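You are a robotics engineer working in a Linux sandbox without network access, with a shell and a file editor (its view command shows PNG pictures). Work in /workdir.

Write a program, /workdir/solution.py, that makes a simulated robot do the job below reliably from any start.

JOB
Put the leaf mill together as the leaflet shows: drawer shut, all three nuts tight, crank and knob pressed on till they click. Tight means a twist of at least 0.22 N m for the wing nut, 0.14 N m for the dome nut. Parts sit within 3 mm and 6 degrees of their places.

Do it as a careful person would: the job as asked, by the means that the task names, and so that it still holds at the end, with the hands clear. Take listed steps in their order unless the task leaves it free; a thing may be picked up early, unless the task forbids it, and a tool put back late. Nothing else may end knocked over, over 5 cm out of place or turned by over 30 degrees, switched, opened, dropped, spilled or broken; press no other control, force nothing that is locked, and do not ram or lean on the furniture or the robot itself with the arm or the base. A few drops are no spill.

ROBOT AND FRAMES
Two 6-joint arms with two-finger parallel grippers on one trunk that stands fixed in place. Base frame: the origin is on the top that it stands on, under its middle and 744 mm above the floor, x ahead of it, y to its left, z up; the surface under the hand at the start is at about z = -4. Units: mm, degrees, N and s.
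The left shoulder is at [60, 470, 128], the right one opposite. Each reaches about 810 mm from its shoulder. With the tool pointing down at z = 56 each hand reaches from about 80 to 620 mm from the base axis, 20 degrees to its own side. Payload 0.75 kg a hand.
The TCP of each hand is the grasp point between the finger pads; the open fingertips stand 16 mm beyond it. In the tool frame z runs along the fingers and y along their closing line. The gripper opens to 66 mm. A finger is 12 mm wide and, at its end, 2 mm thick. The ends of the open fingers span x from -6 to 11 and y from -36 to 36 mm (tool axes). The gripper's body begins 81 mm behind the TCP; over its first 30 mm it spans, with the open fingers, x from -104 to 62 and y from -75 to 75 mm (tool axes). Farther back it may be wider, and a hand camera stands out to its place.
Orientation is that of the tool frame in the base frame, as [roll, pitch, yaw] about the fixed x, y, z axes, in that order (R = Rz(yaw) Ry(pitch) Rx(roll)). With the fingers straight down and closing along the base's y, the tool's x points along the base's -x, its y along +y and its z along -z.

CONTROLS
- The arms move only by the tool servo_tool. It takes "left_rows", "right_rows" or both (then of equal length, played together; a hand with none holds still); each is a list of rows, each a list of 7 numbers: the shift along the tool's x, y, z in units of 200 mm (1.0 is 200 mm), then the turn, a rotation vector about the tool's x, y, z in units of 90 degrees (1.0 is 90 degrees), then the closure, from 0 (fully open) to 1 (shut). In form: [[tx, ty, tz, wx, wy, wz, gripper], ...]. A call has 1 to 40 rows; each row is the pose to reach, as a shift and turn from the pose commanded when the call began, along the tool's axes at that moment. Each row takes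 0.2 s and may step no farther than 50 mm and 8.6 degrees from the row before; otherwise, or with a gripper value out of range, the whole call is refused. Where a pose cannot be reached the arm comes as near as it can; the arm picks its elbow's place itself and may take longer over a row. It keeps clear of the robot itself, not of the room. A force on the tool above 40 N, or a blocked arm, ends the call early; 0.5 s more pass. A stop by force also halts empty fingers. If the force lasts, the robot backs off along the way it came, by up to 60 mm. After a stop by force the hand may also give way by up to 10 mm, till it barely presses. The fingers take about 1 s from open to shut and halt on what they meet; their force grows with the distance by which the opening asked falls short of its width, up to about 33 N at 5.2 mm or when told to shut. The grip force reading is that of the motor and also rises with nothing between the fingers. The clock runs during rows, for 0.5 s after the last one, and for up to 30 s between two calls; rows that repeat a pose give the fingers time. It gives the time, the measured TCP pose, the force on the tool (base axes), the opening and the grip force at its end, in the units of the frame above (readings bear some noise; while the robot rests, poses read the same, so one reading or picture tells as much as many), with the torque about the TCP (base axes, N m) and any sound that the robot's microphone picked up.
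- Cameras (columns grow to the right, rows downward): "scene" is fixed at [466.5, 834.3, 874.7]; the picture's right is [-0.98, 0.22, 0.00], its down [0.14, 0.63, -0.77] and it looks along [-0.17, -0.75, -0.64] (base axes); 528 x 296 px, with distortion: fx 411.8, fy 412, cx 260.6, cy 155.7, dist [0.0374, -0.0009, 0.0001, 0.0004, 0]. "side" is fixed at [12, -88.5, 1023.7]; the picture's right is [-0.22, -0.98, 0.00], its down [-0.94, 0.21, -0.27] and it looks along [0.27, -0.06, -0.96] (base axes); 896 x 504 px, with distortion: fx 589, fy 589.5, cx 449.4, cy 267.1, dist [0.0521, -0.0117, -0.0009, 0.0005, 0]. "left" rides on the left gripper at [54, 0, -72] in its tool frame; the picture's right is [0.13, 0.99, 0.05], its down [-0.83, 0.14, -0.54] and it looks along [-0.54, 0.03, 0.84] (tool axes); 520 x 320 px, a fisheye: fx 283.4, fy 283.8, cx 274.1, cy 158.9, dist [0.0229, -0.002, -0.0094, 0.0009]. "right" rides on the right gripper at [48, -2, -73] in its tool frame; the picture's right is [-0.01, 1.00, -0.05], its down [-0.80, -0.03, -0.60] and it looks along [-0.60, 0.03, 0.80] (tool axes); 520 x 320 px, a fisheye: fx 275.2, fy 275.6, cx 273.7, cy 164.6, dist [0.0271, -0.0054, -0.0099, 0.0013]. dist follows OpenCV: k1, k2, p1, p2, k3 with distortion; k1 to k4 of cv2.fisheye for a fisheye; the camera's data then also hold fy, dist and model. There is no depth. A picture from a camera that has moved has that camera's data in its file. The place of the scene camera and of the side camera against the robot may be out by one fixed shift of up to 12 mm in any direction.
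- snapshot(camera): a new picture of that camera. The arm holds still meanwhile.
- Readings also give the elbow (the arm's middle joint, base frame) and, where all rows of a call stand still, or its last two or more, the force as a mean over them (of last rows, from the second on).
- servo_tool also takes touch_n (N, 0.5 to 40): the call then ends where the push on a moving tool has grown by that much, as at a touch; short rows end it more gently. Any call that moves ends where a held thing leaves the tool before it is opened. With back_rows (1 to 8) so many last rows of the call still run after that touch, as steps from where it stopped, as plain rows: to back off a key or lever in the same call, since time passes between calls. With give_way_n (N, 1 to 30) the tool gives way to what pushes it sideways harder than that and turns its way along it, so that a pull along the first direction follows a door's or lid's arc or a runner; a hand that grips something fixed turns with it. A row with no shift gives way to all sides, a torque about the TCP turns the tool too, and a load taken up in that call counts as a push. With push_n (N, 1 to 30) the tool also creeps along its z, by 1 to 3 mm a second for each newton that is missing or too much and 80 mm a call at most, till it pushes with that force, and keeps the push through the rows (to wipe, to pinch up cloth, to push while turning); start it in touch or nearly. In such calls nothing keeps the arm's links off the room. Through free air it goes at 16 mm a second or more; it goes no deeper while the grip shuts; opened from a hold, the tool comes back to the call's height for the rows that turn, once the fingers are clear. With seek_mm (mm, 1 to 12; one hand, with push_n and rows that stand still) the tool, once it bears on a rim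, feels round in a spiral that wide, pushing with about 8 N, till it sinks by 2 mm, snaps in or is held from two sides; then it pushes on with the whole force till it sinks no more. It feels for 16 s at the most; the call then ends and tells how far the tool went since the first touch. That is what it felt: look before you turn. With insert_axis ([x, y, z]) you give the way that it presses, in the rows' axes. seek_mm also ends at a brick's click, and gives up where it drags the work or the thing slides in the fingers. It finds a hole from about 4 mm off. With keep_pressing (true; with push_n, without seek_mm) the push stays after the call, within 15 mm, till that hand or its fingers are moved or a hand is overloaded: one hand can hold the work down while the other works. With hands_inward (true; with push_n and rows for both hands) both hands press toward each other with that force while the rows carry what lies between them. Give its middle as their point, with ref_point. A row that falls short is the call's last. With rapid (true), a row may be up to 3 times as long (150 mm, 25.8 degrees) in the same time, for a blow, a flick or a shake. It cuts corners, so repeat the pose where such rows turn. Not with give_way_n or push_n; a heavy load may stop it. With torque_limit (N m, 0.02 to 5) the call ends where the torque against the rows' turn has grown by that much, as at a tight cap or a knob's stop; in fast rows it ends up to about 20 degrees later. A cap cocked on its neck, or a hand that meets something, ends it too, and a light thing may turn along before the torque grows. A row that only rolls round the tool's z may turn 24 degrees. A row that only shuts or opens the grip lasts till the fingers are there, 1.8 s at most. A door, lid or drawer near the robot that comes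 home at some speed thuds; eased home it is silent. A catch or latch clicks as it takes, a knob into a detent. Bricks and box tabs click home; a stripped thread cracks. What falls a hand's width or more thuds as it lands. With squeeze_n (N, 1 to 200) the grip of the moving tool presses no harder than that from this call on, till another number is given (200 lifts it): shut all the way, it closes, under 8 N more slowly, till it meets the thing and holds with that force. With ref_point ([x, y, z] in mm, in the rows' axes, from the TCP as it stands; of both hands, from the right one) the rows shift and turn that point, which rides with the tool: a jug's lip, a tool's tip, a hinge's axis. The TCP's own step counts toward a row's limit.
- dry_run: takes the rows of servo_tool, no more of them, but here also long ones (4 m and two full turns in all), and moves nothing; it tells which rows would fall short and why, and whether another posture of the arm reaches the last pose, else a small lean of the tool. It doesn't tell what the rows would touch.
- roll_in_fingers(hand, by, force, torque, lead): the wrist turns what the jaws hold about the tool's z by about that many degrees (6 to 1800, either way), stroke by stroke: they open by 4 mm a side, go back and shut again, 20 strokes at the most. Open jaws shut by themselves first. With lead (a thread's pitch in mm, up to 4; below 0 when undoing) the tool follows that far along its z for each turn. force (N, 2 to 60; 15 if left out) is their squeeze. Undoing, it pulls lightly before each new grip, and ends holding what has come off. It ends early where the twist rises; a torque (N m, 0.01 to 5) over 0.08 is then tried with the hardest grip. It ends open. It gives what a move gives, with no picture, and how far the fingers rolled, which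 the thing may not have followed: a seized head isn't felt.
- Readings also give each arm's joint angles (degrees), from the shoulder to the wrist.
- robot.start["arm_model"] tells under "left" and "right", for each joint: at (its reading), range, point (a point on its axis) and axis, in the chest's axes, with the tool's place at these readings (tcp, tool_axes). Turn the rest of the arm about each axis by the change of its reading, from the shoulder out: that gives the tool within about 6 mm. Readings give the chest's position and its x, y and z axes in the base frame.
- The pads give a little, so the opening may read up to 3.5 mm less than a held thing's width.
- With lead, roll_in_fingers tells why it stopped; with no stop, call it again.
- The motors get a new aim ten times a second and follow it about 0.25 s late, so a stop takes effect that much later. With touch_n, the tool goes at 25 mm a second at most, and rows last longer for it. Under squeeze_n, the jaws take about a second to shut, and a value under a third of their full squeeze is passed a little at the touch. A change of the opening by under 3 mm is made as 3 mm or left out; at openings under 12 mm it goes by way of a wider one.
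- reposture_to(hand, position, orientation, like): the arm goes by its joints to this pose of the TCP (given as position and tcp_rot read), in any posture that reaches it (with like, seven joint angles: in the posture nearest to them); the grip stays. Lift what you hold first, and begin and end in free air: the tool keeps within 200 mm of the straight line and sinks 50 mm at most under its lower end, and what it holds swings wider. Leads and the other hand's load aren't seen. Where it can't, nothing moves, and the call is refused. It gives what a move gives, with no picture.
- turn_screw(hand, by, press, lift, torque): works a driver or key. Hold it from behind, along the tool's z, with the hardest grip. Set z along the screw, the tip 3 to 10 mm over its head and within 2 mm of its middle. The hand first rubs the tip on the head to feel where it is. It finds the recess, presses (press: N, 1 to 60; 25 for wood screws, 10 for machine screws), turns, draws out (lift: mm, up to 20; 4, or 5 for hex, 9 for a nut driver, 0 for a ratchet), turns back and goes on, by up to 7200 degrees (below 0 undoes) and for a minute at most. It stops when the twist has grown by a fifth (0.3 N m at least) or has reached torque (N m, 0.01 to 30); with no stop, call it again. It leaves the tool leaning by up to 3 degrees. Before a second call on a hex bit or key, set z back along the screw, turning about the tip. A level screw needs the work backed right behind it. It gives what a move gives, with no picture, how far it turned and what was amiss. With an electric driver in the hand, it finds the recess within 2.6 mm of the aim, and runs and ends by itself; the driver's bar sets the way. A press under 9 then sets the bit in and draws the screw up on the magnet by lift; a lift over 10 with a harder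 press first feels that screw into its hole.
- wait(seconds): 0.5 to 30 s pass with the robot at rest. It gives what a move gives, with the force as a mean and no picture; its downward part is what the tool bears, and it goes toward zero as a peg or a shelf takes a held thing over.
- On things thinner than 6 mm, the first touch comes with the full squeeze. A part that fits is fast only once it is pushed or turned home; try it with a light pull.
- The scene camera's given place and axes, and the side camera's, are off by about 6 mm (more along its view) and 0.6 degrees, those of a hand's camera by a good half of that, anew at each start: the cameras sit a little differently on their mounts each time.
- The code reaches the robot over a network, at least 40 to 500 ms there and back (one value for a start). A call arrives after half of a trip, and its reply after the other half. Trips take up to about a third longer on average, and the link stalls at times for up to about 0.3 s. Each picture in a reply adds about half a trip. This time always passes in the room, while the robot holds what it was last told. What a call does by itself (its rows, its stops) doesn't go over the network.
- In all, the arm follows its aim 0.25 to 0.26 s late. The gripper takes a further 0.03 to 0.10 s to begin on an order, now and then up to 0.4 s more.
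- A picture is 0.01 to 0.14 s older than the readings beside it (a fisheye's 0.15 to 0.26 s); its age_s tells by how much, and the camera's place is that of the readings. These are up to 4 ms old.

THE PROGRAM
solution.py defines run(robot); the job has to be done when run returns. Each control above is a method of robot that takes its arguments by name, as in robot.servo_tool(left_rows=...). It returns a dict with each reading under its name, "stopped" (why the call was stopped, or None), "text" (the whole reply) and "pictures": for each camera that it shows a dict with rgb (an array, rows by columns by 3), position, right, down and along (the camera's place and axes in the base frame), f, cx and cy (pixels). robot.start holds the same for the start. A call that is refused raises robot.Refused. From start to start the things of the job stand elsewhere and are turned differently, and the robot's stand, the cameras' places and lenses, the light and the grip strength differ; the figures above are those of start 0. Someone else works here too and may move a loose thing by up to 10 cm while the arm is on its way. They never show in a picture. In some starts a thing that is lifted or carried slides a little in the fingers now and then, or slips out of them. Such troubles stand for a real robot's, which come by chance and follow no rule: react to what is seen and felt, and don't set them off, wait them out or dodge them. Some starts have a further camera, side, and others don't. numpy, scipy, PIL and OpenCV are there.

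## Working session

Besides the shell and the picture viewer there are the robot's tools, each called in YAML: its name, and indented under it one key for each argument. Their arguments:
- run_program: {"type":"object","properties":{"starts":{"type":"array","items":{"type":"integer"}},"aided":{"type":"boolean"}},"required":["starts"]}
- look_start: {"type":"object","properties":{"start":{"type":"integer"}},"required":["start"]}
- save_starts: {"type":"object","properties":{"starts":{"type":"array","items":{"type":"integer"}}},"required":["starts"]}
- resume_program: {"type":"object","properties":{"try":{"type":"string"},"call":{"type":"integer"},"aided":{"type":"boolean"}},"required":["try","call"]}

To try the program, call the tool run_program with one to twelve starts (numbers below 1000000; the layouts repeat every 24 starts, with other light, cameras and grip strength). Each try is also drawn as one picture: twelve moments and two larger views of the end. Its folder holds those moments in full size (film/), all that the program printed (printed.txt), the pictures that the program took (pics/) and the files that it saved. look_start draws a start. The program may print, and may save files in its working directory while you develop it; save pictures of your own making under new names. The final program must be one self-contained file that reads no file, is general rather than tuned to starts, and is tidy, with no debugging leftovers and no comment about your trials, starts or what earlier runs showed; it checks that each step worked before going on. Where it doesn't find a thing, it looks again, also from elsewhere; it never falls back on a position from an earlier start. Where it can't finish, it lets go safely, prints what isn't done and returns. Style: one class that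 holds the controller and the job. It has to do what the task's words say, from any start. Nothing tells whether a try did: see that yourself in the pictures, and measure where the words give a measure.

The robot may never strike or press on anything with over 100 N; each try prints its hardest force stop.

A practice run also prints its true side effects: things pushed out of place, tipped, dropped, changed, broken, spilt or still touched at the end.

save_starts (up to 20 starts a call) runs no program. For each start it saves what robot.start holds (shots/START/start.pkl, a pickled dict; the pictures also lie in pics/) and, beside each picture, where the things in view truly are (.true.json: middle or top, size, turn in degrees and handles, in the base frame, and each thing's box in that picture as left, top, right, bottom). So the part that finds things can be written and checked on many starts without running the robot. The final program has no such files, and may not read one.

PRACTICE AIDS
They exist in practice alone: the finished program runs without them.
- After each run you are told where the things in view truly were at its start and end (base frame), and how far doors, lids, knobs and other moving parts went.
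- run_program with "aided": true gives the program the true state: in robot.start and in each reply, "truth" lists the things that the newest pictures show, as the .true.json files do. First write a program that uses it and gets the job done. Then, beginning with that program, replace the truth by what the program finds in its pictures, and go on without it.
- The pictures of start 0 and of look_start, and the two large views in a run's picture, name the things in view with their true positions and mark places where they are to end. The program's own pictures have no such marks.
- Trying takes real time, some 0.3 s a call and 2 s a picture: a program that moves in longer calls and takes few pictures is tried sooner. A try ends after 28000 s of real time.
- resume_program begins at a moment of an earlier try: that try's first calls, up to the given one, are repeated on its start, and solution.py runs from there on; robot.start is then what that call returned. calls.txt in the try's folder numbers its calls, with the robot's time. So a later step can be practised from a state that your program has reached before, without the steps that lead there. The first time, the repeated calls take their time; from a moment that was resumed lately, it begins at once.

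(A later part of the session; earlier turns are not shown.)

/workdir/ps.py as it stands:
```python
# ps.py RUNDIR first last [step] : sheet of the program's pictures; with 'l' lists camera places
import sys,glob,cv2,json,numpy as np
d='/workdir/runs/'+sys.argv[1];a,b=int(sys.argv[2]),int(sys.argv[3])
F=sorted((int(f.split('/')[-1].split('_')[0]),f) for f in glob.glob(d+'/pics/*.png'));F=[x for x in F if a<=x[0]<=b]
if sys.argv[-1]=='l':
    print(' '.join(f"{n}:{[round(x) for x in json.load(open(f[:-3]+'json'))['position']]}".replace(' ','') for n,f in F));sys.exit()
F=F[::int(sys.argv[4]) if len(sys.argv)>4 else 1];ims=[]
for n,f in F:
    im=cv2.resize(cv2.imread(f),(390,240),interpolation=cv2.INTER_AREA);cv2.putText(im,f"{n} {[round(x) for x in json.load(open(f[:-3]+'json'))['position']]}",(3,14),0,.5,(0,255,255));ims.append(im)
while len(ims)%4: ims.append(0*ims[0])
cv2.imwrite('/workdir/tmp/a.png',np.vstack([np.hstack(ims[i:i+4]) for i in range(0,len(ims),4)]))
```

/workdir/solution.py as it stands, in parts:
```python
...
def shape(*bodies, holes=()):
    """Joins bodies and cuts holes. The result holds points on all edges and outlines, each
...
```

```bash
cd /workdir && cmp solution.py runs/060_start119/solution.py && cmp solution.py runs/058_start102/solution.py && echo "same file as tested"; python - <<'E'
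import glob, cv2, numpy as np
tiles=[]
for d in sorted(glob.glob('runs/060_start*')):
    im=cv2.imread(sorted(glob.glob(d+'/film/11_*'))[0]); h,w=im.shape[:2]
    im=im[int(.12*h):int(.78*h),int(.28*w):int(.72*w)]
    im=cv2.resize(im,(480,400),interpolation=cv2.INTER_CUBIC)
    cv2.putText(im,d[-3:],(5,20),0,0.6,(0,255,255),2)
    tiles.append(im)
cv2.imwrite('tmp/ends3.png',np.vstack([np.hstack(tiles[i:i+3]) for i in range(0,6,3)]))
E
for s in 118 119; do echo "== $s"; python ps.py 060_start$s 160 2000 l; done; grep -c "isn't where" runs/05[89]_start*/printed.txt runs/060_start*/printed.txt | tr '\n' ' '
```

```text
same file as tested
== 118
161:[94,308,128] 164:[91,218,131] 170:[134,-244,232] 173:[125,81,222] 176:[368,-196,232] 179:[172,-347,232] 181:[320,-158,230] 184:[-39,-234,226] 186:[196,-173,139] 194:[195,-172,120] 213:[150,-72,150] 219:[150,-71,122] 221:[198,-143,136] 260:[197,-86,162] 263:[295,-131,197] 266:[310,-444,132] 273:[310,-444,120] 277:[294,-116,172] 319:[252,-112,167] 322:[342,-154,170] 325:[443,-360,234] 328:[542,-406,235] 330:[540,-364,257] 339:[539,-364,193] 341:[540,-364,213] 344:[359,-110,261] 360:[286,-155,291] 362:[391,-128,291] 364:[286,-154,291] 366:[391,-130,292] 370:[188,-347,104] 378:[190,-346,92] 382:[288,-151,285] 404:[311,-176,176] 407:[228,-84,174] 410:[262,-137,291] 412:[256,-29,285] 417:[153,-274,101] 423:[154,-273,83] 428:[290,-159,271] 465:[311,-180,176] 468:[223,-85,174] 484:[288,-152,146] 511:[312,-180,177] 514:[223,-83,174] 516:[124,-149,229] 519:[356,-101,232] 522:[117,45,271] 527:[163,265,139] 530:[162,262,140] 532:[222,265,136] 535:[316,335,210] 537:[121,336,239] 540:[324,125,209] 543:[35,164,214] 545:[158,233,145] 547:[291,218,142] 550:[182,338,201] 556:[123,-150,228] 559:[358,-101,231] 562:[116,45,272] 567:[197,329,137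] 574:[196,331,121] 585:[205,-29,134] 590:[205,-30,118] 593:[304,-52,227] 612:[246,14,180] 615:[346,-36,208] 617:[184,-170,231] 619:[348,-28,259] 622:[114,10,274] 627:[101,254,138] 632:[98,255,122] 643:[206,-32,131] 648:[206,-30,118] 652:[294,-189,228] 669:[266,-204,185] 671:[367,-215,187] 675:[286,-154,292] 677:[392,-129,290] 680:[253,-494,232] 683:[575,-537,228] 687:[566,-298,227] 691:[441,-171,130] 697:[441,-173,113] 703:[322,-321,209] 706:[534,-350,208] 710:[358,-61,201] 714:[577,-199,231] 717:[383,-274,170] 720:[454,-48,165] 723:[540,-267,195] 727:[284,-155,290] 729:[391,-129,291] 732:[476,-259,88] 741:[475,-256,79] 744:[327,-154,271] 771:[276,-172,232] 773:[406,-140,231] 776:[286,-156,292] 778:[392,-130,292] 785:[184,-150,229] 787:[347,-7,261] 790:[113,32,274] 795:[451,210,127] 804:[451,210,106] 816:[218,-11,127] 825:[218,-9,106] 828:[306,-50,219] 844:[304,-45,220] 851:[370,1,222] 861:[369,5,219] 870:[371,1,220] 878:[370,5,217] 887:[370,0,218] 896:[370,5,217] 907:[370,0,216] 915:[370,6,214] 924:[370,1,215] 933:[370,6,214] 942:[370,1,215] 950:[370,6,214] 957:[326,-50,220] 970:[314,-88,217] 974:[244,15,208] 977:[262,-136,291] 979:[256,-29,283] 990:[296,69,133] 996:[298,68,110] 1007:[214,-11,127] 1014:[217,-13,107] 1021:[126,-122,205] 1023:[80,64,226] 1027:[307,-52,234] 1029:[265,87,248] 1031:[238,65,137] 1034:[246,4,142] 1037:[188,-15,136] 1040:[288,-155,292] 1042:[242,-55,285] 1045:[170,-6,124] 1054:[172,-5,102] 1058:[294,-189,218] 1069:[294,-194,220] 1076:[369,-160,222] 1084:[370,-155,220] 1093:[369,-161,220] 1101:[370,-155,219] 1110:[370,-160,218] 1119:[369,-155,218] 1128:[370,-161,217] 1136:[369,-155,216] 1145:[369,-160,215] 1153:[368,-156,215] 1163:[368,-160,215] 1171:[370,-155,214] 1178:[304,-200,212] 1191:[264,-208,216] 1193:[368,-218,217] 1195:[285,-154,290]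 1197:[390,-128,292] 1200:[373,-17,155] 1208:[372,-18,133] 1211:[336,-161,327] 1227:[257,-141,252] 1230:[374,-153,254] 1232:[284,-154,291] 1234:[392,-130,292] 1237:[365,-334,125] 1246:[367,-329,112] 1250:[326,-125,295] 1267:[282,-163,275] 1269:[396,-135,274] 1271:[283,-155,292] 1273:[392,-129,291] 1277:[252,-146,118] 1282:[254,-145,107] 1286:[326,-124,304] 1332:[288,-149,264] 1334:[387,-126,264] 1361:[290,-150,264] 1363:[386,-126,261] 1365:[284,-155,292] 1367:[392,-129,291] 1370:[166,-259,123] 1377:[165,-258,108] 1381:[303,-122,301] 1400:[290,-151,272] 1402:[247,-58,265] 1404:[262,-138,290] 1406:[255,-27,285] 1409:[454,-314,139] 1416:[456,-313,109] 1419:[330,-125,302] 1445:[276,-212,316] 1447:[405,-181,316] 1449:[277,-210,313] 1451:[405,-181,312] 1467:[276,-130,312] 1469:[404,-100,313] 1471:[284,-154,291] 1473:[392,-130,291] 1479:[325,89,170] 1484:[243,-402,128] 1489:[244,-403,108] 1493:[306,-116,301] 1599:[264,-133,298] 1601:[260,-32,294] 1603:[248,-108,310] 1605:[381,-124,313] 1618:[248,-188,312] 1621:[301,-18,306] 1624:[125,-214,140] 1630:[126,-212,119] 1634:[328,-206,321] 1647:[276,-211,313] 1650:[405,-181,314] 1653:[288,-230,319] 1655:[389,-205,320] 1667:[236,-54,270] 1669:[334,12,266] 1684:[235,-54,269] 1686:[336,10,266] 1689:[250,-190,312] 1692:[337,-15,307] 1701:[276,-209,313] 1704:[406,-181,313] 1713:[278,-210,313] 1716:[406,-181,313] 1723:[278,-211,313] 1726:[406,-182,313] 1733:[279,-212,314] 1736:[405,-180,313] 1743:[277,-210,314] 1746:[407,-181,312] 1749:[234,-51,268] 1751:[336,12,268]
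== 119
162:[174,228,125] 165:[265,172,123] 171:[140,-294,232] 173:[95,-88,256] 176:[376,-248,233] 180:[175,18,153] 185:[176,18,126] 188:[193,-155,143] 353:[141,-297,230] 356:[415,-128,230] 360:[191,52,228] 364:[315,-245,215] 367:[219,-109,155] 376:[223,-109,126] 379:[197,-158,140] 401:[207,-139,167] 404:[304,-187,196] 406:[156,-291,134] 411:[157,-291,118] 414:[303,-169,177] 442:[300,-205,172] 445:[260,-113,171] 449:[457,-404,239] 451:[526,-318,235] 453:[506,-374,257] 462:[506,-372,189] 464:[506,-372,209] 467:[295,-114,259] 483:[273,-193,298] 485:[269,-86,297] 487:[274,-193,298] 489:[269,-85,297] 493:[35,-276,109] 500:[35,-278,96] 504:[294,-205,298] 534:[322,-230,181] 537:[239,-137,181] 539:[272,-193,298] 541:[270,-84,297] 558:[243,-342,95] 564:[243,-341,75] 567:[311,-210,278] 605:[320,-234,182] 608:[236,-139,181] 610:[137,-139,232] 612:[89,69,258] 615:[370,-92,233] 621:[202,181,136] 626:[202,180,118] 634:[144,-114,207] 636:[100,71,230] 639:[356,-74,207] 641:[288,90,255] 648:[165,124,129] 650:[237,170,132] 653:[202,47,126] 658:[137,-139,232] 660:[87,69,257] 663:[370,-94,232] 669:[213,148,136] 674:[213,149,118] 684:[210,-20,136] 691:[212,-21,116] 694:[313,-105,238] 713:[262,-37,186] 716:[318,-96,210] 721:[292,122,136] 727:[293,121,120] 738:[211,-20,136] 743:[212,-20,118] 747:[299,-246,235] 763:[275,-263,189] 766:[374,-276,191] 769:[296,-211,299] 771:[401,-190,300] 773:[162,-323,232] 777:[375,-134,231] 781:[150,45,232] 784:[460,-184,128] 789:[459,-185,111] 797:[185,-213,93] 802:[183,-213,78] 805:[334,-202,285] 852:[284,-226,237] 854:[416,-200,239] 857:[295,-212,300] 860:[401,-190,300] 868:[197,-160,233] 870:[400,-36,232] 873:[88,69,258] 879:[238,211,142] 881:[360,258,131] 886:[356,258,106] 896:[222,-22,128] 905:[223,-21,109] 908:[314,-102,224] 917:[313,-92,232] 924:[384,-54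,228] 932:[384,-50,228] 941:[383,-56,228] 950:[383,-51,227] 959:[384,-57,227] 967:[384,-51,226] 976:[383,-56,226] 985:[384,-52,224] 994:[383,-58,225] 1002:[384,-52,224] 1011:[384,-57,223] 1019:[384,-52,222] 1029:[384,-56,222] 1037:[384,-52,221] 1044:[324,-96,221] 1057:[308,-116,233] 1060:[260,-38,214] 1063:[274,-194,299] 1065:[269,-85,298] 1076:[334,184,128] 1082:[334,184,106] 1092:[223,-23,130] 1097:[224,-23,108] 1101:[298,-244,226] 1113:[299,-250,226] 1120:[378,-230,228] 1129:[378,-226,227] 1138:[376,-231,226] 1146:[378,-226,225] 1155:[377,-230,225] 1163:[378,-225,224] 1172:[377,-231,224] 1181:[378,-227,224] 1190:[377,-231,222] 1198:[378,-226,222] 1207:[377,-231,222] 1215:[377,-227,221] 1225:[377,-230,220] 1233:[378,-226,219] 1240:[317,-262,216] 1254:[273,-266,218] 1256:[375,-280,221] 1258:[296,-213,299] 1260:[401,-190,300] 1266:[367,94,161] 1276:[367,96,138] 1287:[159,-18,165] 1292:[161,-18,142] 1295:[265,-150,347] 1310:[291,-215,258] 1313:[404,-191,261] 1315:[295,-211,300] 1317:[401,-190,300] 1320:[384,-382,126] 1326:[384,-382,109] 1330:[334,-170,306] 1345:[293,-219,279] 1347:[406,-194,283] 1349:[296,-212,300] 1351:[400,-188,301] 1355:[247,-384,123] 1360:[248,-384,110] 1364:[332,-181,314] 1397:[299,-207,273] 1399:[396,-186,271] 1401:[295,-212,299] 1403:[401,-190,300] 1406:[207,-324,120] 1411:[206,-324,105] 1415:[291,-163,312] 1433:[278,-190,279] 1435:[274,-89,276] 1437:[273,-194,299] 1439:[269,-85,296] 1442:[454,-376,141] 1448:[454,-375,107] 1451:[335,-184,310] 1466:[285,-268,321] 1468:[413,-245,323] 1470:[286,-269,321] 1472:[412,-244,322] 1483:[260,-164,320] 1486:[316,4,319] 1489:[273,-194,299] 1492:[318,-53,296] 1498:[335,27,165] 1503:[260,-455,129] 1508:[260,-456,105] 1520:[153,-330,206] 1522:[295,-493,209] 1525:[293,-198,230] 1529:[478,-379,208] 1532:[246,-426,136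] 1535:[423,-388,136] 1539:[373,-262,134] 1542:[261,-165,321] 1545:[316,6,314] 1548:[273,-194,299] 1551:[318,-54,298] 1557:[334,28,168] 1563:[283,-381,129] 1569:[285,-382,106] 1574:[311,-168,310] 1688:[277,-189,308] 1690:[274,-90,306] 1692:[261,-163,320] 1694:[256,-32,319] 1707:[288,-269,322] 1709:[413,-243,323] 1712:[404,-478,141] 1721:[406,-477,119] 1725:[323,-269,329] 1737:[285,-269,321] 1740:[413,-242,322] 1743:[290,-291,327] 1745:[389,-270,328] 1756:[249,-110,279] 1758:[348,-48,279] 1761:[257,-247,321] 1764:[348,-78,319] 1773:[257,-248,321] 1776:[253,-115,318] 1784:[285,-270,321] 1787:[413,-243,322] 1795:[287,-269,321] 1798:[414,-243,322] 1806:[288,-269,322] 1809:[414,-243,321] 1818:[286,-269,322] 1821:[415,-242,322] 1824:[247,-109,278] 1826:[347,-48,278]
runs/058_start102/printed.txt:1 runs/058_start103/printed.txt:1 runs/058_start104/printed.txt:1 runs/058_start105/printed.txt:0 runs/058_start106/printed.txt:0 runs/058_start107/printed.txt:0 runs/059_start108/printed.txt:1 runs/059_start109/printed.txt:1 runs/059_start110/printed.txt:1 runs/059_start111/printed.txt:2 runs/059_start112/printed.txt:0 runs/059_start113/printed.txt:0 runs/060_start114/printed.txt:0 runs/060_start115/printed.txt:0 runs/060_start116/printed.txt:0 runs/060_start117/printed.txt:1 runs/060_start118/printed.txt:3 runs/060_start119/printed.txt:2 
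```

View /workdir/tmp/ends3.png

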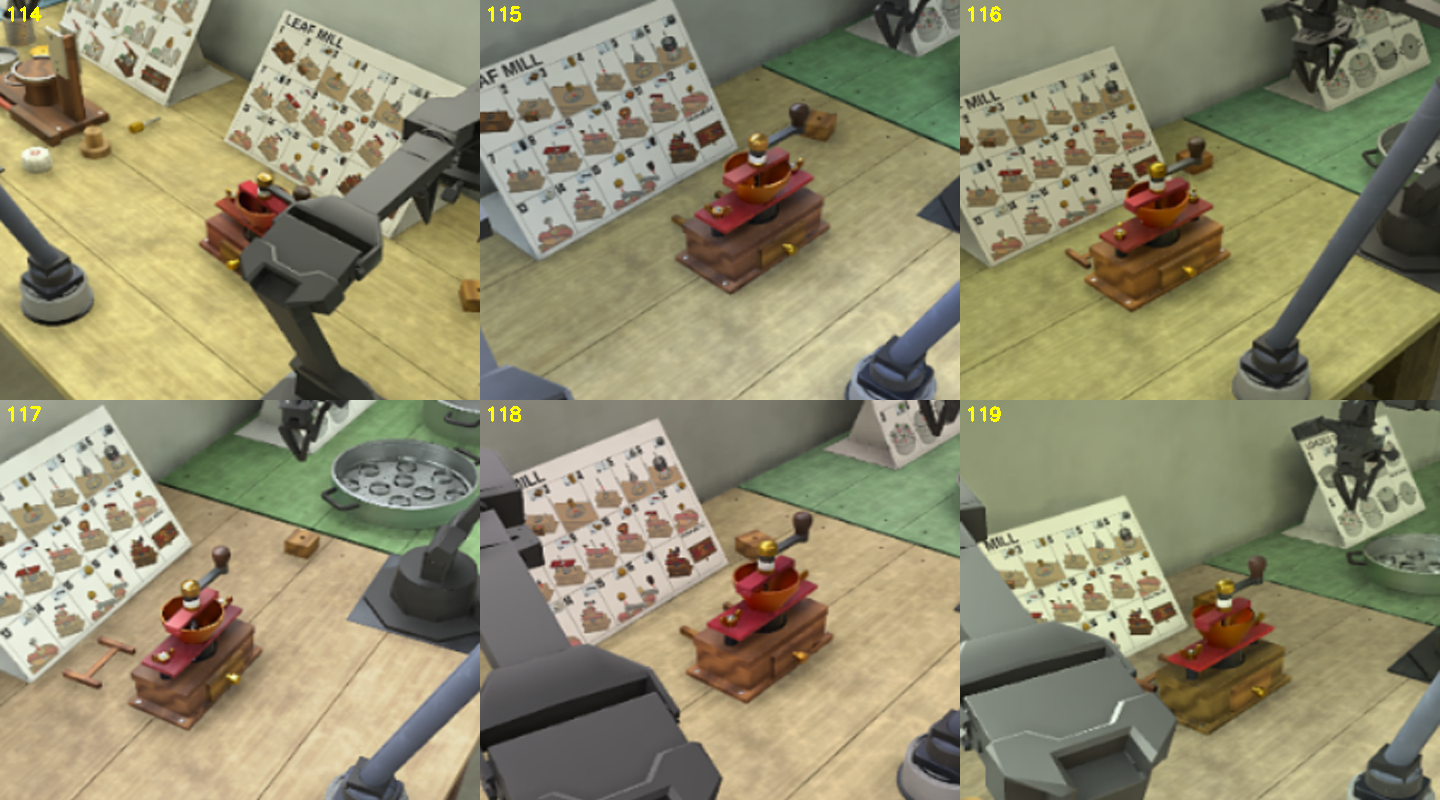

